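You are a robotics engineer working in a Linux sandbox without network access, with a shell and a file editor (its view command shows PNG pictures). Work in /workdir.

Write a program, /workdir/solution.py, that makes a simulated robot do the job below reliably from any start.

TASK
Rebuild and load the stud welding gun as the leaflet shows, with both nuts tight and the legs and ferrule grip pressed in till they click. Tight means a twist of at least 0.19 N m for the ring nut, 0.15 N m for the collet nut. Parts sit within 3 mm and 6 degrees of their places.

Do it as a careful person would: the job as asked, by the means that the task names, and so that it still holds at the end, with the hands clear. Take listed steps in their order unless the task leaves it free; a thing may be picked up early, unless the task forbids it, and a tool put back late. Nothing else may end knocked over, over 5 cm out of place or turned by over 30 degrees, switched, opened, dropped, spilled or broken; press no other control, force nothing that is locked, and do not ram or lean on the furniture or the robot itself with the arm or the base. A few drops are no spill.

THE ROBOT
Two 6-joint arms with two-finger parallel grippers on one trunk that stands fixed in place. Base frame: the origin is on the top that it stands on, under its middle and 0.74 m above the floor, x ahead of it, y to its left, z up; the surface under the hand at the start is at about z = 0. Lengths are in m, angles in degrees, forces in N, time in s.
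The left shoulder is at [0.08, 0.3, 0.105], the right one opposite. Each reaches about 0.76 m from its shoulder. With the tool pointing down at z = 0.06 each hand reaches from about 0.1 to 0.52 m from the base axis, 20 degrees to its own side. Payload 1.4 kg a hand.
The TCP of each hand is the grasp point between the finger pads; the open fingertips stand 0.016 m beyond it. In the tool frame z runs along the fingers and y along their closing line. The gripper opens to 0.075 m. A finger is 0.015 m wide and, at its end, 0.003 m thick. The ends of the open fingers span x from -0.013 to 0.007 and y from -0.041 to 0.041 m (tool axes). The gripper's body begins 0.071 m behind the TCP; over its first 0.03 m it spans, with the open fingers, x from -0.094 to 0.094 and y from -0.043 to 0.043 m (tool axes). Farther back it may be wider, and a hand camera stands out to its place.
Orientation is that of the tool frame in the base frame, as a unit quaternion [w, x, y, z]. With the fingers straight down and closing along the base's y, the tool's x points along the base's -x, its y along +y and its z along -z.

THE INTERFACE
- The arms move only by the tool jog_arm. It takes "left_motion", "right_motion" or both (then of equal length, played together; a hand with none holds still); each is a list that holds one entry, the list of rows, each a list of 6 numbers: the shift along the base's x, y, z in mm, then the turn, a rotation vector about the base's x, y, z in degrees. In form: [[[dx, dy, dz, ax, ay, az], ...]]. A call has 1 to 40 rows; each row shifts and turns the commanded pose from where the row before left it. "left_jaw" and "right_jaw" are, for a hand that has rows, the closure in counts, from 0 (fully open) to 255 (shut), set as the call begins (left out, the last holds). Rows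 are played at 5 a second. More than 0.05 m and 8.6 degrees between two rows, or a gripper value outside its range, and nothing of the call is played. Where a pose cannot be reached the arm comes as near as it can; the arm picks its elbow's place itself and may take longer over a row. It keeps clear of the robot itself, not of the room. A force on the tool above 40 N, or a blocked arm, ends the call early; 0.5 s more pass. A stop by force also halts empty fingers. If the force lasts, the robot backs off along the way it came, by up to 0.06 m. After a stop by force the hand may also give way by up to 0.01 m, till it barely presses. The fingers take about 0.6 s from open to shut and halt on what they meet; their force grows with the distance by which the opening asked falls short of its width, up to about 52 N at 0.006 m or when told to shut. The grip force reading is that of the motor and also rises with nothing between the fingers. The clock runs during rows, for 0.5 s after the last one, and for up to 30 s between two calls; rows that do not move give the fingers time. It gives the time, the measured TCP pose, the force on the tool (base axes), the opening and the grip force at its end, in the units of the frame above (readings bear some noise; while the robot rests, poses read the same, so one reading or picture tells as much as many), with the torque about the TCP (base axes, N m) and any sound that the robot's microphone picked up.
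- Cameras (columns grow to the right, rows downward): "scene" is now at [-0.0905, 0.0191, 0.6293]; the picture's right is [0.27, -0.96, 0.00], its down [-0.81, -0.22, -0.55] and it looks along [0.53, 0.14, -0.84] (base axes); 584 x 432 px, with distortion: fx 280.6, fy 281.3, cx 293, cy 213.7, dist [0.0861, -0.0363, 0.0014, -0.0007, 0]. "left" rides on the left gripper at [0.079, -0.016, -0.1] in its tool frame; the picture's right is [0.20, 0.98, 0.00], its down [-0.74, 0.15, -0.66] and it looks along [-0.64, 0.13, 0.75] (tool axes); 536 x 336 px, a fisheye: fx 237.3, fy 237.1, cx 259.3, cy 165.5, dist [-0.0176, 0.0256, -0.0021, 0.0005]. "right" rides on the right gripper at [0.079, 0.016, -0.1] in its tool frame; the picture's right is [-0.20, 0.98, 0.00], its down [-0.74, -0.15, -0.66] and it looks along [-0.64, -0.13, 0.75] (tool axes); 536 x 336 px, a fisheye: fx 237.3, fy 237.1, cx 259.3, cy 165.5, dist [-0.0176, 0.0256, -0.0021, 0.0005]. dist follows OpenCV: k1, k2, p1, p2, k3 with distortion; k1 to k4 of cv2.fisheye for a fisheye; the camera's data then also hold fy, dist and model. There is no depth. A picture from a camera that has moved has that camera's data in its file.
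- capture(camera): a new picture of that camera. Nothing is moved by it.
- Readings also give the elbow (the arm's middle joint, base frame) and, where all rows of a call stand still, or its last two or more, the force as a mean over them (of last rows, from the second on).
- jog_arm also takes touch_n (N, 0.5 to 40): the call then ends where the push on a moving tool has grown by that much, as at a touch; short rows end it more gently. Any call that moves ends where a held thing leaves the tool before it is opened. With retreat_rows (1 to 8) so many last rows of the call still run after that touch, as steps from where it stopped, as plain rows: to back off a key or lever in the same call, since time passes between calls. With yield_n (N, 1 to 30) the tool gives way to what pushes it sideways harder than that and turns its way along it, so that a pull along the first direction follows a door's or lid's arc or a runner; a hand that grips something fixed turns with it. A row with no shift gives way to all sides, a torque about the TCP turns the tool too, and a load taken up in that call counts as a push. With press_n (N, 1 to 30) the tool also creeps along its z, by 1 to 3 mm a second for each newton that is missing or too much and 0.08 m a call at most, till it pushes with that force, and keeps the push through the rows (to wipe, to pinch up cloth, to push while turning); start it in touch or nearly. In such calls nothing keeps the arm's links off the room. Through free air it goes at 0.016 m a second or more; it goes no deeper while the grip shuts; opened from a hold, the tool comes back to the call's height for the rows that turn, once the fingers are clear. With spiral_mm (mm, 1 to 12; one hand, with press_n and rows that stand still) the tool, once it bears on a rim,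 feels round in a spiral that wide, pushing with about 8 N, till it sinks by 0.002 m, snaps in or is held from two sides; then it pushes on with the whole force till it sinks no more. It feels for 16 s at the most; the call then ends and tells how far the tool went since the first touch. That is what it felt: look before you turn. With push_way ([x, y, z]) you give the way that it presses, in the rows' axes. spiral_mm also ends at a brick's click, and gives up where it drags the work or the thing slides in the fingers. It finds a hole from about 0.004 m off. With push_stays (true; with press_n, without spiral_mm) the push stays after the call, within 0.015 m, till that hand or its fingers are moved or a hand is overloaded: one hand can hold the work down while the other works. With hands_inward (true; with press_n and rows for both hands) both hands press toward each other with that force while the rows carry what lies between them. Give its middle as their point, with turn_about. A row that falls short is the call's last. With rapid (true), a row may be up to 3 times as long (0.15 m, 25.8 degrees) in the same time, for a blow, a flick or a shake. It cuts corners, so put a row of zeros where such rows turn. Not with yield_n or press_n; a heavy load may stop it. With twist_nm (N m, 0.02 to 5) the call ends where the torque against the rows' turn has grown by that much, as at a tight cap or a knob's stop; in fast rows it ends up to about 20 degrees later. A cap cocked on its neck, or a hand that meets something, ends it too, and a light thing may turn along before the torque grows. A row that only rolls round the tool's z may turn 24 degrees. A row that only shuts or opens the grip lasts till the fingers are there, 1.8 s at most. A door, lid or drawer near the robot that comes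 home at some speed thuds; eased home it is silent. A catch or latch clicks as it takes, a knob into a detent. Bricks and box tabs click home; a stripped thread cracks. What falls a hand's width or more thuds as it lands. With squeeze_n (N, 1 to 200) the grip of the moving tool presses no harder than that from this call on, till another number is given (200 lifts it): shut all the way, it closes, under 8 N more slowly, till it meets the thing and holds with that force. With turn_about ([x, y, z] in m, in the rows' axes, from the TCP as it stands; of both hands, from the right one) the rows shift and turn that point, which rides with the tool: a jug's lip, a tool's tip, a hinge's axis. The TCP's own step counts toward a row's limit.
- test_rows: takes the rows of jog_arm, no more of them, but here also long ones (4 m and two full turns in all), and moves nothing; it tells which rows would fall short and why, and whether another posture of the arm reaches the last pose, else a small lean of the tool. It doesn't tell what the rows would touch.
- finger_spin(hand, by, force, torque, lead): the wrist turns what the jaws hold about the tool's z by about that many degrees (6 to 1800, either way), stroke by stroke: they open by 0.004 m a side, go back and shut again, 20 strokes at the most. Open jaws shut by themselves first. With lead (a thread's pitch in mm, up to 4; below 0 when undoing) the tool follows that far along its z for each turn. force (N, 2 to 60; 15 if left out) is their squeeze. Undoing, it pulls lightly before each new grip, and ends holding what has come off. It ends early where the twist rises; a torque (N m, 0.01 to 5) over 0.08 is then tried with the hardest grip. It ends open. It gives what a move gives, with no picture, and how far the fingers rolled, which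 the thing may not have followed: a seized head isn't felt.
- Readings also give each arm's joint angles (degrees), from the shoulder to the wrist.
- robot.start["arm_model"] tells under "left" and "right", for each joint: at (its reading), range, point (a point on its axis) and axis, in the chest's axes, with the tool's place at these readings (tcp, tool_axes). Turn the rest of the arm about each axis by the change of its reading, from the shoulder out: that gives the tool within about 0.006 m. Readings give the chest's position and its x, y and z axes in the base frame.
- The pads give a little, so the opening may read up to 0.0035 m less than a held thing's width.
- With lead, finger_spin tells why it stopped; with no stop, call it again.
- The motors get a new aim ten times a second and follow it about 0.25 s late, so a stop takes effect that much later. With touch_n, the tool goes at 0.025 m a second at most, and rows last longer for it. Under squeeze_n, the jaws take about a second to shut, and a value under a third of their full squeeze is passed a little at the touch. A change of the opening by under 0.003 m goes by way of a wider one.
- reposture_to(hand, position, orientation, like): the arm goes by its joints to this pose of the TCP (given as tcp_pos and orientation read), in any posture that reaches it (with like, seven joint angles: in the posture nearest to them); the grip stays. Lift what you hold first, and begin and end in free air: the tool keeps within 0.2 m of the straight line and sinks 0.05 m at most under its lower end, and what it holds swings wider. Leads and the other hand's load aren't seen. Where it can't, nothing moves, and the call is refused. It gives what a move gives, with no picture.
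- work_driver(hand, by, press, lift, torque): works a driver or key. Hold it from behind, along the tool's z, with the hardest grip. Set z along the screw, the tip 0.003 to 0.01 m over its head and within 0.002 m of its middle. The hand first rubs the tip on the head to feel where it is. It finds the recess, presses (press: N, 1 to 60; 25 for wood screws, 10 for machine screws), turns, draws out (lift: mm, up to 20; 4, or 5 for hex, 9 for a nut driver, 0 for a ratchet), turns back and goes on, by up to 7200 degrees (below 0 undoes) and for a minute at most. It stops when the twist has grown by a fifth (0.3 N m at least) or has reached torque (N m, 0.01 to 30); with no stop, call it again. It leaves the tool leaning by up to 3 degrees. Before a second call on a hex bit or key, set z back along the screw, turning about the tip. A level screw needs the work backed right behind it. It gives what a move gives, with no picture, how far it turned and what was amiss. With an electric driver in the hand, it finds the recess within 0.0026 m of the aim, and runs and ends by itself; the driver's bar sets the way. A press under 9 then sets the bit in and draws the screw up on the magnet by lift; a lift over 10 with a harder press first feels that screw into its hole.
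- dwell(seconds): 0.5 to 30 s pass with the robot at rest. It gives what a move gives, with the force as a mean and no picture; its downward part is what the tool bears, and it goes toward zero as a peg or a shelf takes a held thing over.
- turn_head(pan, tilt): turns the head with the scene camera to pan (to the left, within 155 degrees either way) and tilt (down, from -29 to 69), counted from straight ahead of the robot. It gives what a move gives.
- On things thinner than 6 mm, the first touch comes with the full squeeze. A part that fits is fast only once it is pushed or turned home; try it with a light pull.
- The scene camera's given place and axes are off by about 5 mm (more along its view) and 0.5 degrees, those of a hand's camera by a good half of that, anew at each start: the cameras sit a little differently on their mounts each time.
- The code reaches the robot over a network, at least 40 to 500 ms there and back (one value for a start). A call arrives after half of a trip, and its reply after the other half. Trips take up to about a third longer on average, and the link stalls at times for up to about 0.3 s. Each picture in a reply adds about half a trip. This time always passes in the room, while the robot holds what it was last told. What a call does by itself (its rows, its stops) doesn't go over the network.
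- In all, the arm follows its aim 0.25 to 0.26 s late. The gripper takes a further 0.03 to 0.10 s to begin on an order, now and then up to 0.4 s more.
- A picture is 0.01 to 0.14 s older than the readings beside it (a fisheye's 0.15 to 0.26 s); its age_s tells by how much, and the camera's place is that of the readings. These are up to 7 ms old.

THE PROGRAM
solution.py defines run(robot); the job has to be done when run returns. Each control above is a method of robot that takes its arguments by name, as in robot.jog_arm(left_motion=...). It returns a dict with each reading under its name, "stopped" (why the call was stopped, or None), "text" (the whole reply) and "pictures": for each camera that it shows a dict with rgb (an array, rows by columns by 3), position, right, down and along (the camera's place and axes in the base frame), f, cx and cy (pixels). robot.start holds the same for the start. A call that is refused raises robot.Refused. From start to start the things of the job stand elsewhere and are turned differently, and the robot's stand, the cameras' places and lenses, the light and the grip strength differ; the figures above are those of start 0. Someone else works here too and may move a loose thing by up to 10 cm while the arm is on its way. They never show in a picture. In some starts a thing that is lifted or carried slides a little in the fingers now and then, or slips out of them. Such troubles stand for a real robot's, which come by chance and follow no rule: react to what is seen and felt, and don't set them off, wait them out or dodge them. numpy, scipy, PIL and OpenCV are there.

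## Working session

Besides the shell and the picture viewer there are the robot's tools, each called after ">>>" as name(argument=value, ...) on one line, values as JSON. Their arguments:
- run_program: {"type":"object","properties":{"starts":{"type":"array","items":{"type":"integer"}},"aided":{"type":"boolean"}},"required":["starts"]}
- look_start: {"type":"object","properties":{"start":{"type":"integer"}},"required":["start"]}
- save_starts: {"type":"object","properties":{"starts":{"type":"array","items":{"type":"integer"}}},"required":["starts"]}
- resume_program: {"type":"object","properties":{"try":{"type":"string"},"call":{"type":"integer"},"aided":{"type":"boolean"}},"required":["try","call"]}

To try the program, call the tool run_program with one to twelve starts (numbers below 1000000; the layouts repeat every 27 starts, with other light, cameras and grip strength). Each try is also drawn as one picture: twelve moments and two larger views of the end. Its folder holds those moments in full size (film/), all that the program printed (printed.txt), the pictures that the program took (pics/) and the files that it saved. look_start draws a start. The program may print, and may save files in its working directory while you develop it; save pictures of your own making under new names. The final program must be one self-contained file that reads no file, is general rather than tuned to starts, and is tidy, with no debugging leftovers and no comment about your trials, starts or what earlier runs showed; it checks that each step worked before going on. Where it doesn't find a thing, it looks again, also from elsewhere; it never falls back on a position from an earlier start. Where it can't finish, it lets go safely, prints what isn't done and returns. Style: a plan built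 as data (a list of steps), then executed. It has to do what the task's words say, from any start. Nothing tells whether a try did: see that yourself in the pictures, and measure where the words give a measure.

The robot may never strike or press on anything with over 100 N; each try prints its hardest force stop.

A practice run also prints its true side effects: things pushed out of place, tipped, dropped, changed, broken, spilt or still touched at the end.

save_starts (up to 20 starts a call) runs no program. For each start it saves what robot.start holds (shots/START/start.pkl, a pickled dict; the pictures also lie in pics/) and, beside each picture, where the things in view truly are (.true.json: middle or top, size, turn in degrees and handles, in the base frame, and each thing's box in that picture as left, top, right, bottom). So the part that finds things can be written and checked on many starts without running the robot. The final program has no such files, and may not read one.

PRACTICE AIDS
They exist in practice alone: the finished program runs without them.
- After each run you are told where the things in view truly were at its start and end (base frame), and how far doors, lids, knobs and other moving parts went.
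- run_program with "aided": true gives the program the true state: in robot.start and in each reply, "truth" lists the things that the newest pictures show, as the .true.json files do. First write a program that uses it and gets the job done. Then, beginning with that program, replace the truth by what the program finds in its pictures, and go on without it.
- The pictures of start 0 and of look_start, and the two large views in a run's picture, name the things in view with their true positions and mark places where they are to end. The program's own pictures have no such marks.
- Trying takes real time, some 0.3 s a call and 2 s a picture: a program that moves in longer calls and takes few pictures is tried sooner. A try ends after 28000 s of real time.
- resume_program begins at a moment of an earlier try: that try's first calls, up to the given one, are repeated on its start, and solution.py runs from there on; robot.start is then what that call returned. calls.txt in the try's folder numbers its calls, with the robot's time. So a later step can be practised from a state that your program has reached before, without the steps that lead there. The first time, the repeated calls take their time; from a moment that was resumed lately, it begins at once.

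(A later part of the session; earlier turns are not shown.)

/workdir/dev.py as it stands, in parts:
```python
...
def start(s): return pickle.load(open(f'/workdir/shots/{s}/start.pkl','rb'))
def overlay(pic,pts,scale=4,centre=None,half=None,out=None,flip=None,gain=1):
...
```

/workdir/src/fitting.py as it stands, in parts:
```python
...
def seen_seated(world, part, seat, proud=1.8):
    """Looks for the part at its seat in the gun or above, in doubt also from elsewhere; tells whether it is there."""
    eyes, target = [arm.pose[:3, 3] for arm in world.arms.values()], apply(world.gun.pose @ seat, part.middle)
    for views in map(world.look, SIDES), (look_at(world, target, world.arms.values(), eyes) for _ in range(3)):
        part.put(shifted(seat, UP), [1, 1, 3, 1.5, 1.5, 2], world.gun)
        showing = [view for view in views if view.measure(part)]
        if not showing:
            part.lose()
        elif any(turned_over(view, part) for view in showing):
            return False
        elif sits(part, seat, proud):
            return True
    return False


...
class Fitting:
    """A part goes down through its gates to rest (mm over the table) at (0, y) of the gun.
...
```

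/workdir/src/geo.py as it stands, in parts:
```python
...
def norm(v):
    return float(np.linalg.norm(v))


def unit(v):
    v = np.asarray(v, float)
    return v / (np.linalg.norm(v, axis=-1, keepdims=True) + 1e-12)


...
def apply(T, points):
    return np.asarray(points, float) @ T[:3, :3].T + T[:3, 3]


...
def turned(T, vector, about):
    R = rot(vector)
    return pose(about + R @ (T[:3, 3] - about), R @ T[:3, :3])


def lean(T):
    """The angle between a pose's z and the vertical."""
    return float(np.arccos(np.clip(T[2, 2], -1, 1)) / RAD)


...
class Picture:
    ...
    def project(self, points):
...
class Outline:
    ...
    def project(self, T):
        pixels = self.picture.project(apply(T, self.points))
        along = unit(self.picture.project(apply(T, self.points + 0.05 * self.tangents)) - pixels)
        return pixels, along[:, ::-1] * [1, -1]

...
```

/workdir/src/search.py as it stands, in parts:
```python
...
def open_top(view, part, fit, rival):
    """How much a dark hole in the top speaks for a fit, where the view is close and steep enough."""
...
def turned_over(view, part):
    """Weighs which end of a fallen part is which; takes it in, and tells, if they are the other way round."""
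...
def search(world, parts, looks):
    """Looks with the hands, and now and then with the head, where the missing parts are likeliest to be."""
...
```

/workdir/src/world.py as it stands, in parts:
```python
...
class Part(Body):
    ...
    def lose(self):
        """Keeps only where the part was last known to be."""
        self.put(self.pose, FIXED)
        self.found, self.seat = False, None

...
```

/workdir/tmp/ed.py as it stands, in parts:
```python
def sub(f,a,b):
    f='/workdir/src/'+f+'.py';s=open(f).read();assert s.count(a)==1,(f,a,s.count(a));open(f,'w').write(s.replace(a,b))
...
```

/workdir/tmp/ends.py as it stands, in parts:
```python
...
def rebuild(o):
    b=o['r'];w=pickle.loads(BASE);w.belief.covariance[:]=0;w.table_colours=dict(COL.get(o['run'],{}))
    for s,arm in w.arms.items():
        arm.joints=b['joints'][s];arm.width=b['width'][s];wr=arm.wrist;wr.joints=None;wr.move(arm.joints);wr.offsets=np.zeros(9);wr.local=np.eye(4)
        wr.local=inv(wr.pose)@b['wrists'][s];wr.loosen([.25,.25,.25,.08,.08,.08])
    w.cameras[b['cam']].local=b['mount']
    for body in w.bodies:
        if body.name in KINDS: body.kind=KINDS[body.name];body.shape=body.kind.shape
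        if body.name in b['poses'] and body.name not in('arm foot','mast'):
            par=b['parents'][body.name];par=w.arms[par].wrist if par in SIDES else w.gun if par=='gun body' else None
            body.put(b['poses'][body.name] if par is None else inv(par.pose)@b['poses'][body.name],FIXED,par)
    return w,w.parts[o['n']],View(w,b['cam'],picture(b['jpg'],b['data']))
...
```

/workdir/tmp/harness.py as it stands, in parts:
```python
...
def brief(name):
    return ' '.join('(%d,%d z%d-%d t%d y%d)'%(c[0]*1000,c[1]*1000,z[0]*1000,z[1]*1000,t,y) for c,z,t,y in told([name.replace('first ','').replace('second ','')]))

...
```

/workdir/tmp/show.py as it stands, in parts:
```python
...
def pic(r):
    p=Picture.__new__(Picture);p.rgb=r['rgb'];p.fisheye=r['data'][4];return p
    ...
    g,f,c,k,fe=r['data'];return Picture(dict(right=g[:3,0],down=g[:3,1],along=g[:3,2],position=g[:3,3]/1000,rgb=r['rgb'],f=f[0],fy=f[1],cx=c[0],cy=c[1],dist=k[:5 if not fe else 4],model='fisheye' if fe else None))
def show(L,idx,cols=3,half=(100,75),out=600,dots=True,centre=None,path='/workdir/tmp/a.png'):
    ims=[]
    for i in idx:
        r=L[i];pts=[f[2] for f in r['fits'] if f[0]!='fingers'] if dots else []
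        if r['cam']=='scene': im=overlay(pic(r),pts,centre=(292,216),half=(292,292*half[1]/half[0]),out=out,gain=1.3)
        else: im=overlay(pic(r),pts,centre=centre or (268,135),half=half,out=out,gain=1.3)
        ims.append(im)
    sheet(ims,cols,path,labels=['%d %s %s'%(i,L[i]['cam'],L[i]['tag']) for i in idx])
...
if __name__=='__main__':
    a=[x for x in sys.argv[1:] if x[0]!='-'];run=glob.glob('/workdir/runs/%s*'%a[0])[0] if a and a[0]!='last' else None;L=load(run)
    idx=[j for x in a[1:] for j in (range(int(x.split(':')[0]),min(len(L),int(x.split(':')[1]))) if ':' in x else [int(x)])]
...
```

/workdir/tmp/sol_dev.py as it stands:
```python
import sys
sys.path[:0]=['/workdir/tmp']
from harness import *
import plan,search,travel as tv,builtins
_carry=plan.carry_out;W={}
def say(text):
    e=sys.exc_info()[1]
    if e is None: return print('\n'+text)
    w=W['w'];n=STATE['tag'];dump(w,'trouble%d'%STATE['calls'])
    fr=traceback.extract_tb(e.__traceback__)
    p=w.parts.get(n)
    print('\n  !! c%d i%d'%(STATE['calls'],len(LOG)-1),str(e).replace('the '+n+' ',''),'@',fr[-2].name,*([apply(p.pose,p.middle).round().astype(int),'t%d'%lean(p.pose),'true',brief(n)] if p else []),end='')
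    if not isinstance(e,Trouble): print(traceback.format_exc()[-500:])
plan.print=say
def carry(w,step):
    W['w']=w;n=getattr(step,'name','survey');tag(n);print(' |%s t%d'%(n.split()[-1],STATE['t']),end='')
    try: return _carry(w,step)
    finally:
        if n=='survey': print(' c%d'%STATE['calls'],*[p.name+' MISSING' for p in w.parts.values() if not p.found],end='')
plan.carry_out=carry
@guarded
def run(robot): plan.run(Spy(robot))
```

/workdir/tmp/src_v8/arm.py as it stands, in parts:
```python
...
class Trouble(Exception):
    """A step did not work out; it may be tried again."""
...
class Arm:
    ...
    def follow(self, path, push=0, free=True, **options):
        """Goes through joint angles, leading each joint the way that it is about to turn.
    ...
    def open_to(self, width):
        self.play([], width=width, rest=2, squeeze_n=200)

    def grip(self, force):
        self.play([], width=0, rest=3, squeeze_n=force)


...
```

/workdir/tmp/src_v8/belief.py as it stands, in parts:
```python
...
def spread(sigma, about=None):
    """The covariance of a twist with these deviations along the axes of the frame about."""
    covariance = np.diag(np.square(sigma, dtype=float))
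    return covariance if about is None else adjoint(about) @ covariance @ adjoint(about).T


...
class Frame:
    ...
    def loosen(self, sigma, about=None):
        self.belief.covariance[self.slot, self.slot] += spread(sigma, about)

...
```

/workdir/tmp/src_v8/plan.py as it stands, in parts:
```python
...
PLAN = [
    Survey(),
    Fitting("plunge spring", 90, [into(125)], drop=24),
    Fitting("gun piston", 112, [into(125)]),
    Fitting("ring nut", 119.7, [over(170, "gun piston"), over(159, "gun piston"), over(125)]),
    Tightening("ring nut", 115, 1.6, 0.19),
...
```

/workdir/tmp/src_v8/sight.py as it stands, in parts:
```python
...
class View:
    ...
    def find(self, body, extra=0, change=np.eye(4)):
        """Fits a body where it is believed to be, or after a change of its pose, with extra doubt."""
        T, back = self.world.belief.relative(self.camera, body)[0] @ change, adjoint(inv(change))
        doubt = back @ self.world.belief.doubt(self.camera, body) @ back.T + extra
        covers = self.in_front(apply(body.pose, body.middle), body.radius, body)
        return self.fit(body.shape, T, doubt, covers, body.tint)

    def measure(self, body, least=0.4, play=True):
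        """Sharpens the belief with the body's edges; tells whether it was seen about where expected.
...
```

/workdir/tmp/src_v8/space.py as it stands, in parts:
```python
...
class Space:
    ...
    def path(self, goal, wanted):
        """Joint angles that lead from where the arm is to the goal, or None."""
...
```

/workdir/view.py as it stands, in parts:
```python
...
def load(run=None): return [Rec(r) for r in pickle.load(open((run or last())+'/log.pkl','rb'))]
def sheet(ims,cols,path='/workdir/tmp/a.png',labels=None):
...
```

```bash
cd /workdir && cat > tmp/e1.py <<'EOF'
from ed import *
sub('fitting','''        showing = [view for view in views if view.measure(part)]
        if not showing:
            part.lose()
        elif any(turned_over(view, part) for view in showing):
            return False
        elif sits''','''        seen = False
        for view in views:
            seen |= view.measure(part)
            if seen and turned_over(view, part):
                return False
        if not seen:
            part.lose()
        elif sits''')
EOF
./py tmp/e1.py
cat > tmp/sol_inj.py <<'EOF'
import sys
sys.path[:0]=['/workdir/tmp']
import sol_dev
from sol_dev import *
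import search
TODO=set();RNG=[None]
_must=Arm.must_follow
def must(s,path,**o):
    if s.load is not None and s.load.name in TODO and len(path)>8 and sys._getframe(1).f_code.co_name=='travel':
        TODO.discard(s.load.name);s.follow(path[:RNG[0].integers(2,int(len(path)*.85))]);s.open_to(s.load.kind.width+12);s.grip(20);raise Trouble('DROP')
    return _must(s,path,**o)
Arm.must_follow=must
_over=search.turned_over
def over_(view,part):
    r=_over(view,part)
    if r: print(' FLIP %.0f t%d'%(part.faith,lean(part.pose)),end='')
    return r
search.turned_over=fitting.turned_over=over_
_sd=handling.set_down
def sd(world,arm,places):
    p=arm.load;_sd(world,arm,places);print(' DOWN t%d'%lean(p.pose),'' if p.found else 'lost',end='')
fitting.set_down=sd
_do=fitting.Fitting.do
def do(s,world):
    _do(s,world)
    if world.parts[s.name].fallen: print(' END',brief(s.name),end='')
fitting.Fitting.do=do
def run(robot):
    RNG[0]=rng=np.random.default_rng(int(abs(robot.start['left_tcp_pos'][1])*1e5+abs(robot.start['right_tcp_pos'][0])*1e4))
    TODO.update(CHOICE(rng))
    last=max(i for i,s in enumerate(plan.PLAN) if getattr(s,'name','') in TODO and isinstance(s,fitting.Fitting));del plan.PLAN[last+1:]
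    sol_dev.run(robot)
CHOICE=lambda rng:['ring nut','stud collet','collet nut']
EOF
cp tmp/sol_inj.py solution.py; ./py -c "import solution"
```

```text
(no output)
```

>>> run_program(starts=[354,355,356,357,358,359,360,361,362,363], aided=true)

```text
start 354: the program ran to its end; ended at 665 s after 218 calls; force stops 0; side effects: none; picture: runs/050_start354/film.png
truly, at the start (base frame, m): plunge spring middle [0.463, 0.045, 0.011], turned 107.0 degrees; gun piston middle [0.593, 0.364, 0.029], turned -173.0 degrees; dust bellows middle [0.549, 0.317, 0.011], turned -129.0 degrees; stud collet middle [0.279, -0.129, 0.019], turned 175.0 degrees; long weld stud middle [0.237, -0.018, 0.029], turned -135.0 degrees; foot plate middle [0.209, 0.312, 0.006], turned -114.0 degrees; ceramic ferrule middle [0.27, -0.087, 0.008], turned 47.0 degrees; ring nut middle [0.361, 0.447, 0.008], turned -47.0 degrees; collet nut middle [0.513, 0.375, 0.008], turned 142.0 degrees; gun leg middle [0.202, -0.053, 0.063], turned -135.0 degrees; gun leg middle [0.166, -0.088, 0.063], turned -135.0 degrees; ferrule grip middle [0.37, 0.291, 0.01], turned -117.0 degrees; leaflet middle [0.766, 0.198, 0.133], turned -154.0 degrees
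truly, at the end (base frame, m): gun piston middle [0.374, 0.191, 0.141], turned -135.0 degrees; dust bellows middle [0.549, 0.317, 0.011], turned -129.0 degrees; stud collet middle [0.279, -0.129, 0.019], turned 175.0 degrees; foot plate middle [0.209, 0.312, 0.006], turned -114.0 degrees; ceramic ferrule middle [0.27, -0.087, 0.008], turned 47.0 degrees; ring nut middle [0.434, 0.276, 0.008], turned -87.0 degrees; collet nut middle [0.513, 0.375, 0.008], turned 142.0 degrees; gun leg middle [0.202, -0.053, 0.063], turned -135.0 degrees; gun leg middle [0.166, -0.088, 0.063], turned -135.0 degrees; ferrule grip middle [0.37, 0.291, 0.01], turned -117.0 degrees
 |survey t0 c15 |spring t44 d=113.4 |piston t88 d=110.9 |nut t138
  !! c89 i29 DROP @ travel [482 269 212] t16 true (434,276 z0-16 t180 y-87) FLIP 25 t179
  !! c99 i33 no arm can bring to its place @ fetch [437 273   8] t179 true (434,276 z0-16 t180 y-87)
  !! c106 i35 is nowhere to be seen @ do [437 273  24] t0 true (434,276 z0-16 t180 y-87) FLIP 7 t178
  !! c118 i39 no arm can bring to its place @ fetch [439 273   7] t178 true (434,276 z0-16 t180 y-87)
  !! c129 i43 is nowhere to be seen @ do [439 273  23] t0 true (434,276 z0-16 t180 y-87) FLIP 22 t179
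  !! c155 i55 no arm can bring to its place @ fetch [438 273   8] t179 true (434,276 z0-16 t180 y-87) FLIP 35 t179
  !! c171 i60 has moved @ fetch [437 274   8] t179 true (434,276 z0-16 t180 y-87)
  !! c175 i60 no arm can bring to its place @ fetch [437 274   8] t179 true (434,276 z0-16 t180 y-87) FLIP 20 t179
  !! c200 i72 no arm can bring to its place @ fetch [438 273   8] t179 true (434,276 z0-16 t180 y-87) FLIP 32 t179
  !! c216 i77 has moved @ fetch [437 274   8] t179 true (434,276 z0-16 t180 y-87)
Not done: fitting the ring nut, tightening the ring nut, fitting the dust bellows, fitting the stud collet, fitting the collet nut.
real 872 s cpu 260 s

start 355: the program ran to its end; ended at 612 s after 307 calls; force stops 0; side effects: none; picture: runs/050_start355/film.png
truly, at the start (base frame, m): plunge spring middle [0.289, 0.103, 0.011], turned 148.0 degrees; gun piston middle [0.548, 0.463, 0.029], turned 81.0 degrees; dust bellows middle [0.503, 0.338, 0.011], turned 164.0 degrees; stud collet middle [0.147, 0.043, 0.019], turned -47.0 degrees; long weld stud middle [0.237, -0.018, 0.029], turned -135.0 degrees; foot plate middle [0.214, 0.214, 0.006], turned 142.0 degrees; ceramic ferrule middle [0.375, -0.115, 0.008], turned 102.0 degrees; ring nut middle [0.285, 0.404, 0.008], turned 18.0 degrees; collet nut middle [0.292, 0.302, 0.008], turned 13.0 degrees; gun leg middle [0.202, -0.053, 0.063], turned -135.0 degrees; gun leg middle [0.166, -0.088, 0.063], turned -135.0 degrees; ferrule grip middle [0.373, 0.039, 0.01], turned -177.0 degrees; leaflet middle [0.778, 0.255, 0.133], turned -134.0 degrees
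truly, at the end (base frame, m): gun piston middle [0.375, 0.191, 0.141], turned 45.0 degrees; dust bellows middle [0.375, 0.191, 0.142], turned 138.0 degrees; stud collet middle [0.375, 0.19, 0.173], turned -175.0 degrees; long weld stud middle [0.237, -0.018, 0.029], turned -135.0 degrees; foot plate middle [0.214, 0.214, 0.006], turned 142.0 degrees; ceramic ferrule middle [0.375, -0.115, 0.008], turned 102.0 degrees; ring nut middle [0.375, 0.191, 0.123], turned 24.0 degrees; collet nut middle [0.375, 0.19, 0.169], turned 94.0 degrees; gun leg middle [0.202, -0.053, 0.063], turned -135.0 degrees; gun leg middle [0.166, -0.088, 0.063], turned -135.0 degrees; ferrule grip middle [0.373, 0.039, 0.01], turned -177.0 degrees
 |survey t0 c15 |spring t46 d=112.6 |piston t90 d=110.8 |nut t127
  !! c82 i29 DROP @ travel [344 377 102] t4 true (397,387 z0-16 t0 y-1) d=118.2 END (375,191 z120-136 t0 y24) |nut t232 1073 0.60 |bellows t352 d=130.8 |collet t401
  !! c209 i65 DROP @ travel [441 148 242] t17 true (482,16 z-1-13 t90 y22) d=151.6 seat [ 0.4 -1.1 -1.7 -0.9 -0.1] END (375,191 z154-192 t180 y-176) |nut t505
  !! c266 i83 DROP @ travel [285 295  63] t2 true (261,287 z0-16 t0 y7) d=160.6 END (375,190 z161-177 t0 y94)
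The gun is rebuilt and loaded.
real 645 s cpu 93 s

start 356: the program ran to its end; ended at 596 s after 304 calls; force stops 0; side effects: none; picture: runs/050_start356/film.png
truly, at the start (base frame, m): plunge spring middle [0.505, 0.181, 0.011], turned -77.0 degrees; gun piston middle [0.564, 0.284, 0.029], turned -51.0 degrees; dust bellows middle [0.497, 0.269, 0.011], turned 79.0 degrees; stud collet middle [0.114, 0.137, 0.019], turned 175.0 degrees; long weld stud middle [0.237, -0.018, 0.029], turned -135.0 degrees; foot plate middle [0.38, -0.145, 0.006], turned 88.0 degrees; ceramic ferrule middle [0.217, 0.091, 0.008], turned -1.0 degrees; ring nut middle [0.19, 0.3, 0.008], turned -103.0 degrees; collet nut middle [0.363, 0.497, 0.008], turned -59.0 degrees; gun leg middle [0.202, -0.053, 0.063], turned -135.0 degrees; gun leg middle [0.166, -0.088, 0.063], turned -135.0 degrees; ferrule grip middle [0.384, 0.041, 0.01], turned -42.0 degrees; leaflet middle [0.729, 0.185, 0.133], turned -132.0 degrees
truly, at the end (base frame, m): gun piston middle [0.375, 0.191, 0.141], turned -45.0 degrees; dust bellows middle [0.374, 0.191, 0.142], turned 74.0 degrees; stud collet middle [0.374, 0.191, 0.173], turned 145.0 degrees; long weld stud middle [0.237, -0.018, 0.029], turned -135.0 degrees; foot plate middle [0.38, -0.145, 0.006], turned 88.0 degrees; ceramic ferrule middle [0.217, 0.091, 0.008], turned -1.0 degrees; ring nut middle [0.375, 0.191, 0.123], turned -59.0 degrees; collet nut middle [0.375, 0.191, 0.169], turned -79.0 degrees; gun leg middle [0.202, -0.053, 0.063], turned -135.0 degrees; gun leg middle [0.166, -0.088, 0.063], turned -135.0 degrees; ferrule grip middle [0.384, 0.041, 0.01], turned -42.0 degrees
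 |survey t0 c15 |spring t47 d=113.9 |piston t91 d=110.8 |nut t128
  !! c82 i29 DROP @ travel [238 307  64] t6 true (223,298 z0-16 t0 y-94) d=118.6 END (375,191 z120-136 t0 y-58) |nut t233 1087 0.59 |bellows t348 d=130.5 seat [-2.   0.6  0.   0.4 -0. ] |collet t395
  !! c209 i65 DROP @ travel [184 120 128] t0 true (183,116 z0-38 t0 y-169) d=153.6 END (374,191 z154-192 t0 y150) |nut t492
  !! c263 i83 DROP @ travel [455 264 217] t10 true (492,258 z0-16 t0 y-74) d=160.8 END (375,191 z161-177 t0 y-79)
The gun is rebuilt and loaded.
real 610 s cpu 91 s

start 357: the program ran to its end; ended at 815 s after 367 calls; force stops 0; side effects: sg nut is still touched; picture: runs/050_start357/film.png
truly, at the start (base frame, m): plunge spring middle [0.35, 0.269, 0.011], turned 132.0 degrees; gun piston middle [0.306, 0.285, 0.029], turned -148.0 degrees; dust bellows middle [0.191, 0.169, 0.011], turned -109.0 degrees; stud collet middle [0.248, -0.117, 0.019], turned -8.0 degrees; long weld stud middle [0.38, -0.145, 0.029], turned -90.0 degrees; foot plate middle [0.476, -0.176, 0.006], turned -127.0 degrees; ceramic ferrule middle [0.331, -0.252, 0.008], turned 65.0 degrees; ring nut middle [0.171, 0.037, 0.008], turned 31.0 degrees; collet nut middle [0.254, 0.239, 0.008], turned 78.0 degrees; gun leg middle [0.38, -0.195, 0.063], turned -90.0 degrees; gun leg middle [0.38, -0.245, 0.063], turned -90.0 degrees; ferrule grip middle [0.257, -0.071, 0.01], turned -126.0 degrees; leaflet middle [0.61, 0.311, 0.133], turned -98.0 degrees
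truly, at the end (base frame, m): gun piston middle [0.33, 0.1, 0.141], turned 180.0 degrees; dust bellows middle [0.33, 0.1, 0.142], turned -18.0 degrees; stud collet middle [0.33, 0.1, 0.173], turned 5.0 degrees; long weld stud middle [0.38, -0.145, 0.029], turned -90.0 degrees; foot plate middle [0.476, -0.176, 0.006], turned -127.0 degrees; ceramic ferrule middle [0.331, -0.252, 0.008], turned 65.0 degrees; ring nut middle [0.33, 0.1, 0.123], turned 66.0 degrees; collet nut middle [0.231, 0.353, 0.345], turned 168.0 degrees; gun leg middle [0.38, -0.195, 0.063], turned -90.0 degrees; gun leg middle [0.38, -0.245, 0.063], turned -90.0 degrees; ferrule grip middle [0.257, -0.071, 0.01], turned -126.0 degrees
 |survey t0 c15 |spring t45 d=114.0 |piston t86 125:125 d=111.0 |nut t124 [! 81  thud, thud]
  !! c82 i29 DROP @ travel [282  83 208] t5 true (72,-37 z0-16 t180 y123) FLIP 26 t179 DOWN t90  d=118.5 END (330,100 z120-136 t0 y67) |nut t328 1080 0.57 |bellows t463 170:169 d=130.9 |collet t510
  !! c243 i72 DROP @ travel [377 -15 185] t12 true (433,-93 z-1-13 t90 y-158) SLID [-3  0 -2  0 -3 -3] d=151.8 END (330,100 z154-192 t180 y5) |nut t618
  !! c297 i90 DROP @ travel [350 191 204] t4 true (390,216 z0-16 t180 y156) FLIP 27 t179
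  !! c310 i95 has moved @ fetch [390 221   8] t179 true (390,216 z0-16 t180 y156)
  !! c325 i99 there is no room to put down @ sd [357 225  33] t174 true (359,221 z24-43 t174 y154)
  !! c333 i101 there is no room to put down @ sd [236 357 344] t173 true (234,351 z335-354 t174 y168)
  !! c337 i101 there is no room to put down @ sd [235 357 344] t173 true (233,351 z335-354 t174 y168)
  !! c341 i101 there is no room to put down @ sd [234 359 346] t173 true (231,353 z337-356 t174 y168)
  !! c349 i103 there is no room to put down @ sd [236 358 343] t173 true (232,352 z333-353 t174 y168)
  !! c353 i103 there is no room to put down @ sd [234 359 345] t173 true (231,353 z336-355 t174 y168)
  !! c357 i103 there is no room to put down @ sd [235 357 345] t173 true (232,351 z336-355 t174 y168)
  !! c365 i105 there is no room to put down @ sd [236 358 345] t173 true (233,352 z335-355 t174 y167)
Not done: fitting the collet nut.
real 907 s cpu 179 s

start 358: the program ran to its end; ended at 767 s after 304 calls; force stops 0; side effects: none; picture: runs/050_start358/film.png
truly, at the start (base frame, m): plunge spring middle [0.454, 0.294, 0.011], turned 123.0 degrees; gun piston middle [0.366, 0.306, 0.029], turned -150.0 degrees; dust bellows middle [0.35, 0.233, 0.011], turned 58.0 degrees; stud collet middle [0.295, -0.112, 0.019], turned -29.0 degrees; long weld stud middle [0.38, -0.145, 0.029], turned -90.0 degrees; foot plate middle [0.192, 0.204, 0.006], turned -143.0 degrees; ceramic ferrule middle [0.234, 0.077, 0.008], turned 138.0 degrees; ring nut middle [0.238, -0.033, 0.008], turned 55.0 degrees; collet nut middle [0.242, 0.355, 0.008], turned 104.0 degrees; gun leg middle [0.38, -0.195, 0.063], turned -90.0 degrees; gun leg middle [0.38, -0.245,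 0.063], turned -90.0 degrees; ferrule grip middle [0.489, -0.18, 0.01], turned 116.0 degrees; leaflet middle [0.623, 0.329, 0.133], turned -96.0 degrees
truly, at the end (base frame, m): gun piston middle [0.33, 0.1, 0.141], turned 179.0 degrees; dust bellows middle [0.35, 0.233, 0.011], turned 58.0 degrees; stud collet middle [0.295, -0.112, 0.019], turned -29.0 degrees; long weld stud middle [0.38, -0.145, 0.029], turned -90.0 degrees; foot plate middle [0.192, 0.204, 0.006], turned -143.0 degrees; ceramic ferrule middle [0.234, 0.077, 0.008], turned 138.0 degrees; ring nut middle [0.475, -0.005, 0.024], turned 60.0 degrees; collet nut middle [0.242, 0.355, 0.008], turned 104.0 degrees; gun leg middle [0.38, -0.195, 0.063], turned -90.0 degrees; gun leg middle [0.38, -0.245, 0.063], turned -90.0 degrees; ferrule grip middle [0.489, -0.18, 0.01], turned 116.0 degrees
 |survey t0 c15 |spring t47 d=114.2 |piston t84 d=111.7 |nut t119
  !! c81 i29 DROP @ travel [414  40 206] t16 true (475,-5 z-9-58 t90 y60)
  !! c93 i33 is nowhere to be seen @ do [416  38 207] t0 true (475,-5 z-9-58 t90 y60)
  !! c115 i43 is nowhere to be seen @ do [416  38 207] t0 true (475,-5 z-9-58 t90 y60)
  !! c147 i57 is nowhere to be seen @ do [416  38 207] t0 true (475,-5 z-9-58 t90 y60)
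  !! c170 i67 is nowhere to be seen @ do [416  38 207] t0 true (475,-5 z-9-58 t90 y60)
  !! c193 i77 is nowhere to be seen @ do [416  38 207] t0 true (475,-5 z-9-58 t90 y60)
  !! c225 i91 is nowhere to be seen @ do [416  38 207] t0 true (475,-5 z-9-58 t90 y60)
  !! c248 i101 is nowhere to be seen @ do [416  38 207] t0 true (475,-5 z-9-58 t90 y60)
  !! c271 i111 is nowhere to be seen @ do [416  38 207] t0 true (475,-5 z-9-58 t90 y60)
  !! c302 i125 is nowhere to be seen @ do [416  38 207] t0 true (475,-5 z-9-58 t90 y60)
Not done: fitting the ring nut, tightening the ring nut, fitting the dust bellows, fitting the stud collet, fitting the collet nut.
real 859 s cpu 215 s

start 359: the program ran to its end; ended at 1083 s after 462 calls; force stops 0; side effects: none; picture: runs/050_start359/film.png
truly, at the start (base frame, m): plunge spring middle [0.368, -0.062, 0.011], turned -93.0 degrees; gun piston middle [0.386, 0.242, 0.029], turned 138.0 degrees; dust bellows middle [0.248, 0.157, 0.011], turned -165.0 degrees; stud collet middle [0.283, -0.333, 0.019], turned 21.0 degrees; long weld stud middle [0.38, -0.195, 0.029], turned -90.0 degrees; foot plate middle [0.215, -0.085, 0.006], turned -160.0 degrees; ceramic ferrule middle [0.495, -0.248, 0.008], turned -76.0 degrees; ring nut middle [0.132, 0.027, 0.008], turned 161.0 degrees; collet nut middle [0.461, 0.187, 0.008], turned 46.0 degrees; gun leg middle [0.38, -0.245, 0.063], turned -90.0 degrees; gun leg middle [0.38, -0.295, 0.063], turned -90.0 degrees; ferrule grip middle [0.469, -0.145, 0.01], turned -122.0 degrees; leaflet middle [0.638, 0.336, 0.133], turned -83.0 degrees
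truly, at the end (base frame, m): gun piston middle [0.33, 0.05, 0.141], turned 90.0 degrees; dust bellows middle [0.33, 0.05, 0.142], turned 170.0 degrees; stud collet middle [0.355, -0.013, 0.016], turned 9.0 degrees; long weld stud middle [0.38, -0.195, 0.029], turned -90.0 degrees; foot plate middle [0.215, -0.085, 0.006], turned -160.0 degrees; ceramic ferrule middle [0.495, -0.248, 0.008], turned -76.0 degrees; ring nut middle [0.33, 0.05, 0.123], turned -149.0 degrees; collet nut middle [0.461, 0.187, 0.008], turned 46.0 degrees; gun leg middle [0.38, -0.245, 0.063], turned -90.0 degrees; gun leg middle [0.38, -0.295, 0.063], turned -90.0 degrees; ferrule grip middle [0.469, -0.145, 0.01], turned -122.0 degrees
 |survey t0 c29 |spring t86 SLID [ 5 -1 -2  1  6 -5] 125:126 d=113.4 |piston t132 d=110.7 |nut t172
  !! c97 i37 DROP @ travel [203   8 130] t3 true (194,-44 z0-16 t0 y141) d=119.6 END (330,50 z120-136 t0 y-149) |nut t291 1080 0.65 |bellows t435 d=131.4 |collet t494 [! 230  thud, thud]
  !! c231 i74 DROP @ travel [341 -29 199] t5 true (355,-13 z8-24 t90 y9)
  !! c252 i84 is nowhere to be seen @ do [340 -31 200] t0 true (355,-13 z8-24 t90 y9)
  !! c274 i94 is nowhere to be seen @ do [340 -31 200] t0 true (355,-13 z8-24 t90 y9)
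  !! c305 i108 is nowhere to be seen @ do [340 -31 200] t0 true (355,-13 z8-24 t90 y9)
  !! c328 i118 is nowhere to be seen @ do [340 -31 200] t0 true (355,-13 z8-24 t90 y9)
  !! c350 i128 is nowhere to be seen @ do [340 -31 200] t0 true (355,-13 z8-24 t90 y9)
  !! c381 i142 is nowhere to be seen @ do [340 -31 200] t0 true (355,-13 z8-24 t90 y9) [! 402  (row 4: the arm would meet the other arm; short by 0.00] [! 404  (row 1: the arm would meet the other arm; short by 0.00]
  !! c407 i152 is nowhere to be seen @ do [340 -31 200] t0 true (355,-13 z8-24 t90 y9)
  !! c429 i162 is nowhere to be seen @ do [340 -31 200] t0 true (355,-13 z8-24 t90 y9)
  !! c460 i176 is nowhere to be seen @ do [340 -31 200] t0 true (355,-13 z8-24 t90 y9)
Not done: fitting the stud collet, fitting the collet nut.
real 962 s cpu 160 s

start 360: the program ran to its end; ended at 1446 s after 600 calls; force stops 1, the hardest at 54 N; side effects: none; picture: runs/050_start360/film.png
truly, at the start (base frame, m): plunge spring middle [0.129, 0.128, 0.011], turned 76.0 degrees; gun piston middle [0.267, 0.245, 0.029], turned -37.0 degrees; dust bellows middle [0.229, 0.418, 0.011], turned 46.0 degrees; stud collet middle [0.442, 0.122, 0.019], turned -150.0 degrees; long weld stud middle [0.33, -0.095, 0.029], turned -90.0 degrees; foot plate middle [0.159, 0.001, 0.006], turned 26.0 degrees; ceramic ferrule middle [0.076, -0.127, 0.008], turned -75.0 degrees; ring nut middle [0.189, 0.295, 0.008], turned 90.0 degrees; collet nut middle [0.284, 0.361, 0.008], turned 6.0 degrees; gun leg middle [0.33, -0.145, 0.063], turned -90.0 degrees; gun leg middle [0.33, -0.195, 0.063], turned -90.0 degrees; ferrule grip middle [0.423, 0.05, 0.01], turned -131.0 degrees; leaflet middle [0.483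, 0.527, 0.133], turned -92.0 degrees
truly, at the end (base frame, m): gun piston middle [0.28, 0.151, 0.141], turned 0.0 degrees; dust bellows middle [0.279, 0.15, 0.142], turned 75.0 degrees; stud collet middle [0.28, 0.15, 0.173], turned 180.0 degrees; long weld stud middle [0.33, -0.095, 0.029], turned -90.0 degrees; foot plate middle [0.159, 0.001, 0.006], turned 26.0 degrees; ceramic ferrule middle [0.077, -0.129, 0.008], turned -75.0 degrees; ring nut middle [0.28, 0.15, 0.123], turned 136.0 degrees; collet nut middle [0.208, -0.117, 0.013], turned -178.0 degrees; gun leg middle [0.33, -0.145, 0.063], turned -90.0 degrees; gun leg middle [0.33, -0.195, 0.063], turned -90.0 degrees; ferrule grip middle [0.423, 0.05, 0.01], turned -131.0 degrees; leaflet middle [0.484, 0.536, 0.133], turned -91.0 degrees
 |survey t0 c15 |spring t51 d=112.8 |piston t98 d=111.3 |nut t141
  !! c82 i29 DROP @ travel [289 267 108] t9 true (290,270 z0-16 t180 y152)
  !! c92 i33 is nowhere to be seen @ do [290 268 108] t0 true (290,270 z0-16 t180 y152) FLIP 16 t177 DOWN t90  d=118.5 seat [-0.1 -0.2 -1.9 -1.3  0.7] END (280,150 z120-136 t0 y137) |nut t379 928 no 0.10 1089 0.63 |bellows t511
  !! c208 i62 the collet nut has moved @ fetch [228 416  11] t0 true (229,418 z0-21 t0 y46) d=130.4 |collet t579 [! 257  thud, thud]
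  !! c258 i76 DROP @ travel [309  62 325] t14 true (352,5 z-2-14 t90 y31) 170:169/158 d=154.0 END (280,150 z154-192 t180 y162) |nut t725 [! 321  thud, thud]
  !! c322 i96 DROP @ travel [347 169 227] t8 true (636,384 z0-26 t90 y177)
  !! c344 i106 has moved @ fetch [634 379  13] t94 true (636,384 z0-26 t90 y177) SLID [-10  -1  -3  -1   1   5]/167 d=165.6 seat [ 0.7  0.4  7.4  0.3 -0.1]
  !! c397 i121 is not in its seat @ do [280 144 177] t0 true (281,149 z170-186 t180 y172)/170/168 170:170/168/169 170:169
  !! c474 i140 sticks above its seat @ g [280 145 211] t0 true (280,150 z203-220 t177 y173) DOWN t0  FLIP 16 t179
  !! c490 i143 has moved @ fetch [ 201 -122    8] t179 true (206,-118 z0-16 t180 y-150)
  !! c511 i146 the right arm was stopped @ must [ 211 -154   39] t170 true (220,-149 z29-50 t171 y-164) [! 519 stopped in row 5 (right hand): the force on the tool passed its limit at 54 N (hand on the robot's body)] DOWN t89 
  !! c532 i151 has moved @ fetch [432 -94  17] t86 true (436,-87 z-4-30 t90 y-173) d=160.9 FLIP 8 t178 seat [   0.9   -0.8   14.9 -179.5    0. ]
  !! c568 i161 is not in its seat @ do [281 144 169] t178 true (280,150 z161-177 t0 y173)
  !! c582 i164 the right arm cannot reach that far @ glide [281 145 169] t179 true (280,149 z161-177 t0 y172)
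  !! c589 i166 the right arm cannot reach that far @ glide [282 145 211] t1 true (283,148 z203-221 t176 y-17)
Not done: fitting the collet nut.
real 1393 s cpu 312 s

start 361: the program ran to its end; ended at 758 s after 353 calls; force stops 0; side effects: none; picture: runs/050_start361/film.png
truly, at the start (base frame, m): plunge spring middle [0.231, 0.105, 0.011], turned -38.0 degrees; gun piston middle [0.4, 0.225, 0.029], turned -74.0 degrees; dust bellows middle [0.411, 0.272, 0.011], turned 13.0 degrees; stud collet middle [0.188, 0.019, 0.019], turned -157.0 degrees; long weld stud middle [0.38, -0.145, 0.029], turned -90.0 degrees; foot plate middle [0.155, -0.222, 0.006], turned -102.0 degrees; ceramic ferrule middle [0.23, -0.067, 0.008], turned -2.0 degrees; ring nut middle [0.513, 0.017, 0.008], turned 124.0 degrees; collet nut middle [0.232, 0.016, 0.008], turned 0.0 degrees; gun leg middle [0.38, -0.195, 0.063], turned -90.0 degrees; gun leg middle [0.38, -0.245, 0.063], turned -90.0 degrees; ferrule grip middle [0.457, -0.21, 0.01], turned -55.0 degrees; leaflet middle [0.616, 0.422, 0.133], turned -98.0 degrees
truly, at the end (base frame, m): gun piston middle [0.33, 0.1, 0.141], turned -90.0 degrees; dust bellows middle [0.33, 0.1, 0.142], turned 11.0 degrees; stud collet middle [0.33, 0.1, 0.173], turned 25.0 degrees; long weld stud middle [0.38, -0.145, 0.029], turned -90.0 degrees; foot plate middle [0.155, -0.222, 0.006], turned -102.0 degrees; ceramic ferrule middle [0.23, -0.067, 0.008], turned -2.0 degrees; ring nut middle [0.33, 0.1, 0.123], turned 125.0 degrees; collet nut middle [0.33, 0.1, 0.169], turned 48.0 degrees; gun leg middle [0.38, -0.195, 0.063], turned -90.0 degrees; gun leg middle [0.38, -0.245, 0.063], turned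 -90.0 degrees; ferrule grip middle [0.457, -0.21, 0.01], turned -55.0 degrees
 |survey t0 c15 |spring t47 d=113.6 |piston t95 d=111.1 |nut t134
  !! c88 i29 DROP @ travel [492  36  94] t6 true (497,28 z0-16 t0 y124) d=119.3 END (330,100 z120-136 t0 y126) |nut t262 1080 0.57 |bellows t401 d=131.3 |collet t450 [! 233  thud, thud]
  !! c234 i66 DROP @ travel [292  25 150] t7 true (400,-24 z-1-13 t90 y47) FLIP 8 t90
  !! c250 i71 has moved @ fetch [394 -14   6] t90 true (400,-24 z-1-13 t90 y47) d=154.3 END (330,100 z154-192 t0 y25) |nut t628
  !! c306 i85 DROP @ travel [251 106 287] t15 true (226,31 z-5-31 t90 y74) FLIP 3 t94 d=159.2 END (330,100 z161-177 t0 y48)
The gun is rebuilt and loaded.
real 789 s cpu 134 s

start 362: the program ran to its end; ended at 1400 s after 590 calls; force stops 0; side effects: none; picture: runs/050_start362/film.png
truly, at the start (base frame, m): plunge spring middle [0.135, 0.061, 0.011], turned -24.0 degrees; gun piston middle [0.281, 0.257, 0.029], turned -39.0 degrees; dust bellows middle [0.199, 0.341, 0.011], turned 15.0 degrees; stud collet middle [0.429, 0.144, 0.019], turned 93.0 degrees; long weld stud middle [0.33, -0.145, 0.029], turned -90.0 degrees; foot plate middle [0.185, -0.371, 0.006], turned -134.0 degrees; ceramic ferrule middle [0.147, 0.013, 0.008], turned 74.0 degrees; ring nut middle [0.265, -0.027, 0.008], turned 4.0 degrees; collet nut middle [0.276, 0.464, 0.008], turned 178.0 degrees; gun leg middle [0.33, -0.195, 0.063], turned -90.0 degrees; gun leg middle [0.33, -0.245, 0.063], turned -90.0 degrees; ferrule grip middle [0.262, -0.162, 0.01], turned -75.0 degrees; leaflet middle [0.576, 0.408, 0.133], turned -90.0 degrees
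truly, at the end (base frame, m): gun piston middle [0.28, 0.1, 0.141], turned -90.0 degrees; dust bellows middle [0.28, 0.101, 0.142], turned 75.0 degrees; stud collet middle [0.697, -0.017, 0.006], turned -160.0 degrees; long weld stud middle [0.33, -0.145, 0.029], turned -90.0 degrees; foot plate middle [0.185, -0.371, 0.006], turned -134.0 degrees; ceramic ferrule middle [0.147, 0.013, 0.008], turned 74.0 degrees; ring nut middle [0.28, 0.1, 0.123], turned 3.0 degrees; collet nut middle [0.276, 0.464, 0.008], turned 178.0 degrees; gun leg middle [0.33, -0.195, 0.063], turned -90.0 degrees; gun leg middle [0.33, -0.245, 0.063], turned -90.0 degrees; ferrule grip middle [0.262, -0.163, 0.01], turned -75.0 degrees; leaflet middle [0.576, 0.408, 0.133], turned -90.0 degrees
 |survey t0 c15 |spring t54 SLID [ -1   0  -2   0 -11   0]
  !! c32 i15 the left arm cannot reach that far @ settle [283  98 141] t10 true (280,99 z133-158 t8 y-44) d=116.1 |piston t104
  !! c62 i21 the left arm was stopped @ must [297  97 163] t3 true (294,96 z133-192 t2 y-91)
  !! c74 i23 the left arm was stopped @ must [296  96 164] t3 true (293,96 z134-193 t3 y-91) DOWN t0  125:127/127/127 125:127/126/125 125:126
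  !! c164 i51 does not go in @ run [284  97 157] t1 true (281,98 z128-187 t1 y-89) d=109.7 |nut t384
  !! c203 i63 DROP @ travel [293  32 212] t9 true (253,-121 z0-16 t180 y-157) FLIP 24 t174 DOWN t90  d=117.9 END (280,100 z120-136 t0 y3) |nut t597 1079 0.60 |bellows t735 d=130.8 |collet t792 [! 356  thud, thud]
  !! c357 i105 DROP @ travel [399  86 243] t17 true (697,-17 z-1-13 t90 y-160)
  !! c378 i115 is nowhere to be seen @ do [404  84 244] t0 true (697,-17 z-1-13 t90 y-160)
  !! c403 i125 is nowhere to be seen @ do [404  84 244] t0 true (697,-17 z-1-13 t90 y-160)
  !! c433 i139 is nowhere to be seen @ do [404  84 244] t0 true (697,-17 z-1-13 t90 y-160)
  !! c457 i149 is nowhere to be seen @ do [404  84 244] t0 true (697,-17 z-1-13 t90 y-160)
  !! c482 i159 is nowhere to be seen @ do [404  84 244] t0 true (697,-17 z-1-13 t90 y-160)
  !! c512 i173 is nowhere to be seen @ do [404  84 244] t0 true (697,-17 z-1-13 t90 y-160)
  !! c533 i183 is nowhere to be seen @ do [404  84 244] t0 true (697,-17 z-1-13 t90 y-160)
  !! c557 i193 is nowhere to be seen @ do [404  84 244] t0 true (697,-17 z-1-13 t90 y-160)
  !! c588 i207 is nowhere to be seen @ do [404  84 244] t0 true (697,-17 z-1-13 t90 y-160)
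Not done: fitting the stud collet, fitting the collet nut.
real 1219 s cpu 220 s

start 363: the program ran to its end; ended at 823 s after 373 calls; force stops 0; side effects: none; picture: runs/050_start363/film.png
truly, at the start (base frame, m): plunge spring middle [0.174, 0.061, 0.011], turned -152.0 degrees; gun piston middle [0.351, 0.34, 0.029], turned 38.0 degrees; dust bellows middle [0.345, 0.426, 0.011], turned -18.0 degrees; stud collet middle [0.435, 0.096, 0.019], turned 156.0 degrees; long weld stud middle [0.38, -0.095, 0.029], turned -90.0 degrees; foot plate middle [0.287, -0.245, 0.006], turned 175.0 degrees; ceramic ferrule middle [0.292, 0.029, 0.008], turned 56.0 degrees; ring nut middle [0.245, 0.465, 0.008], turned 35.0 degrees; collet nut middle [0.189, 0.131, 0.008], turned 119.0 degrees; gun leg middle [0.38, -0.145, 0.063], turned -90.0 degrees; gun leg middle [0.38, -0.195, 0.063], turned -90.0 degrees; ferrule grip middle [0.523, 0.082, 0.01], turned 97.0 degrees; leaflet middle [0.636, 0.485, 0.133], turned -98.0 degrees
truly, at the end (base frame, m): gun piston middle [0.33, 0.15, 0.141], turned 0.0 degrees; dust bellows middle [0.33, 0.15, 0.142], turned -49.0 degrees; stud collet middle [0.33, 0.15, 0.173], turned -73.0 degrees; long weld stud middle [0.38, -0.095, 0.029], turned -90.0 degrees; foot plate middle [0.287, -0.245, 0.006], turned 175.0 degrees; ceramic ferrule middle [0.292, 0.029, 0.008], turned 56.0 degrees; ring nut middle [0.33, 0.15, 0.123], turned 31.0 degrees; collet nut middle [0.33, 0.15, 0.169], turned -132.0 degrees; gun leg middle [0.38, -0.145, 0.063], turned -90.0 degrees; gun leg middle [0.38, -0.195, 0.063], turned -90.0 degrees; ferrule grip middle [0.523, 0.082, 0.01], turned 97.0 degrees
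 |survey t0 c15 |spring t51 d=112.7 |piston t99 d=110.4 |nut t139
  !! c70 i26 has moved @ fetch [179 494   8] t0 true (186,494 z0-16 t0 y43)
  !! c86 i30 DROP @ travel [192 481  53] t0 true (208,485 z0-16 t0 y41) d=118.7 END (330,150 z120-136 t0 y32) |nut t265 1080 0.80 |bellows t392 d=130.4 |collet t443
  !! c214 i66 DROP @ travel [412 139 231] t13 true (594,117 z-2-14 t90 y-34)
  !! c238 i74 there is no room to put down @ sd [571 106  43] t91 true (576,110 z34-51 t90 y-40) DOWN t89  d=151.7 END (330,150 z154-192 t0 y-72) |nut t610
  !! c291 i90 DROP @ travel [266 128 204] t3 true (-12,75 z0-16 t0 y-152)
  !! c313 i100 is nowhere to be seen @ do [266 127 204] t0 true (-12,75 z0-16 t0 y-152) [! 345  m can't take that pose from this posture; short by 0.01]
  !! c346 i113 the left arm was stopped @ must [ 25 157 302] t32 true (29,151 z283-315 t32 y-157) d=160.6 END (330,150 z161-177 t0 y-132)
The gun is rebuilt and loaded.
real 842 s cpu 130 s
```

```bash
cd /workdir && cat > tmp/q.py <<'EOF'
from ends import *
from show import overlay,sheet,pic,load
import search
ims=[];lab=[]
for run,n in ('050_start355','stud collet'),('050_start357','stud collet'),('050_start360','stud collet'),('050_start361','stud collet'),('050_start363','stud collet'):
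    L=load('/workdir/runs/'+run);S=[(i,r) for i,r in enumerate(L) if r['tag']==n and n in r['poses'] and r['cam']!='scene' and r['parents'][n] not in SIDES]
    S=[(i,r) for i,r in S if r['parents'][n] is None and lean(r['poses'][n])>45][:6]+[(i,r) for i,r in S if r['parents'][n]=='gun body'][:2]
    for i,r in S:
        w,part,view=rebuild(dict(r=r,run=run,n=n));part.loosen([.5,.5,1,.5,.5,0]);fits=[view.find(part),view.find(part,spread([.5,.5,2.5,0,0,0]),part.flip if hasattr(part,'flip') else turned(np.eye(4),(180,0,0),part.middle))]
        p=view.picture;X=apply(inv(r['camT'])@r['poses'][n],part.middle);hh=26*p.f[0]/norm(X);T=inv(r['camT'])@r['poses'][n]
        ev='%.0f %.0f'%(search.open_top(view,part,*fits),search.open_top(view,part,*fits[::-1])) if all(fits) else '-'
        ims.append(overlay(pic(r),[p.project(apply(T,[(0,0,41),(0,0,42)]))],centre=tuple(p.project(X)),half=(hh,hh),out=200,gain=1.3));lab.append('%s %d %.1f c%.1f %s'%(run[-2:],i,norm(X)/p.f[0],unit(inv(T)[:3,3]-part.middle)[2],ev))
    while len(ims)%8: ims.append(ims[-1]*0);lab.append('')
sheet(ims,8,'/workdir/tmp/a.png',labels=lab)
EOF
./py tmp/q.py
```

```text
Traceback (most recent call last):
  File "/workdir/tmp/q.py", line 9, in <module>
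    w,part,view=rebuild(dict(r=r,run=run,n=n));part.loosen([.5,.5,1,.5,.5,0]);fits=[view.find(part),view.find(part,spread([.5,.5,2.5,0,0,0]),part.flip if hasattr(part,'flip') else turned(np.eye(4),(180,0,0),part.middle))]
                ~~~~~~~^^^^^^^^^^^^^^^^^^^^^^^
  File "/workdir/tmp/ends.py", line 14, in rebuild
    return w,w.parts[o['n']],View(w,b['cam'],picture(b['jpg'],b['data']))
                             ~~~~^^^^^^^^^^^^^^^^^^^^^^^^^^^^^^^^^^^^^^^^
  File "/workdir/src/sight.py", line 50, in __init__
    world.table_colours[name] = picture.calibrate(pixels[shown], world.table_colours.get(name))
                                ~~~~~~~~~~~~~~~~~^^^^^^^^^^^^^^^^^^^^^^^^^^^^^^^^^^^^^^^^^^^^^^
  File "/workdir/src/geo.py", line 301, in calibrate
    self.tints = tints - table.astype(np.float32)
                         ^^^^^^^^^^^^
AttributeError: 'NoneType' object has no attribute 'astype'
```

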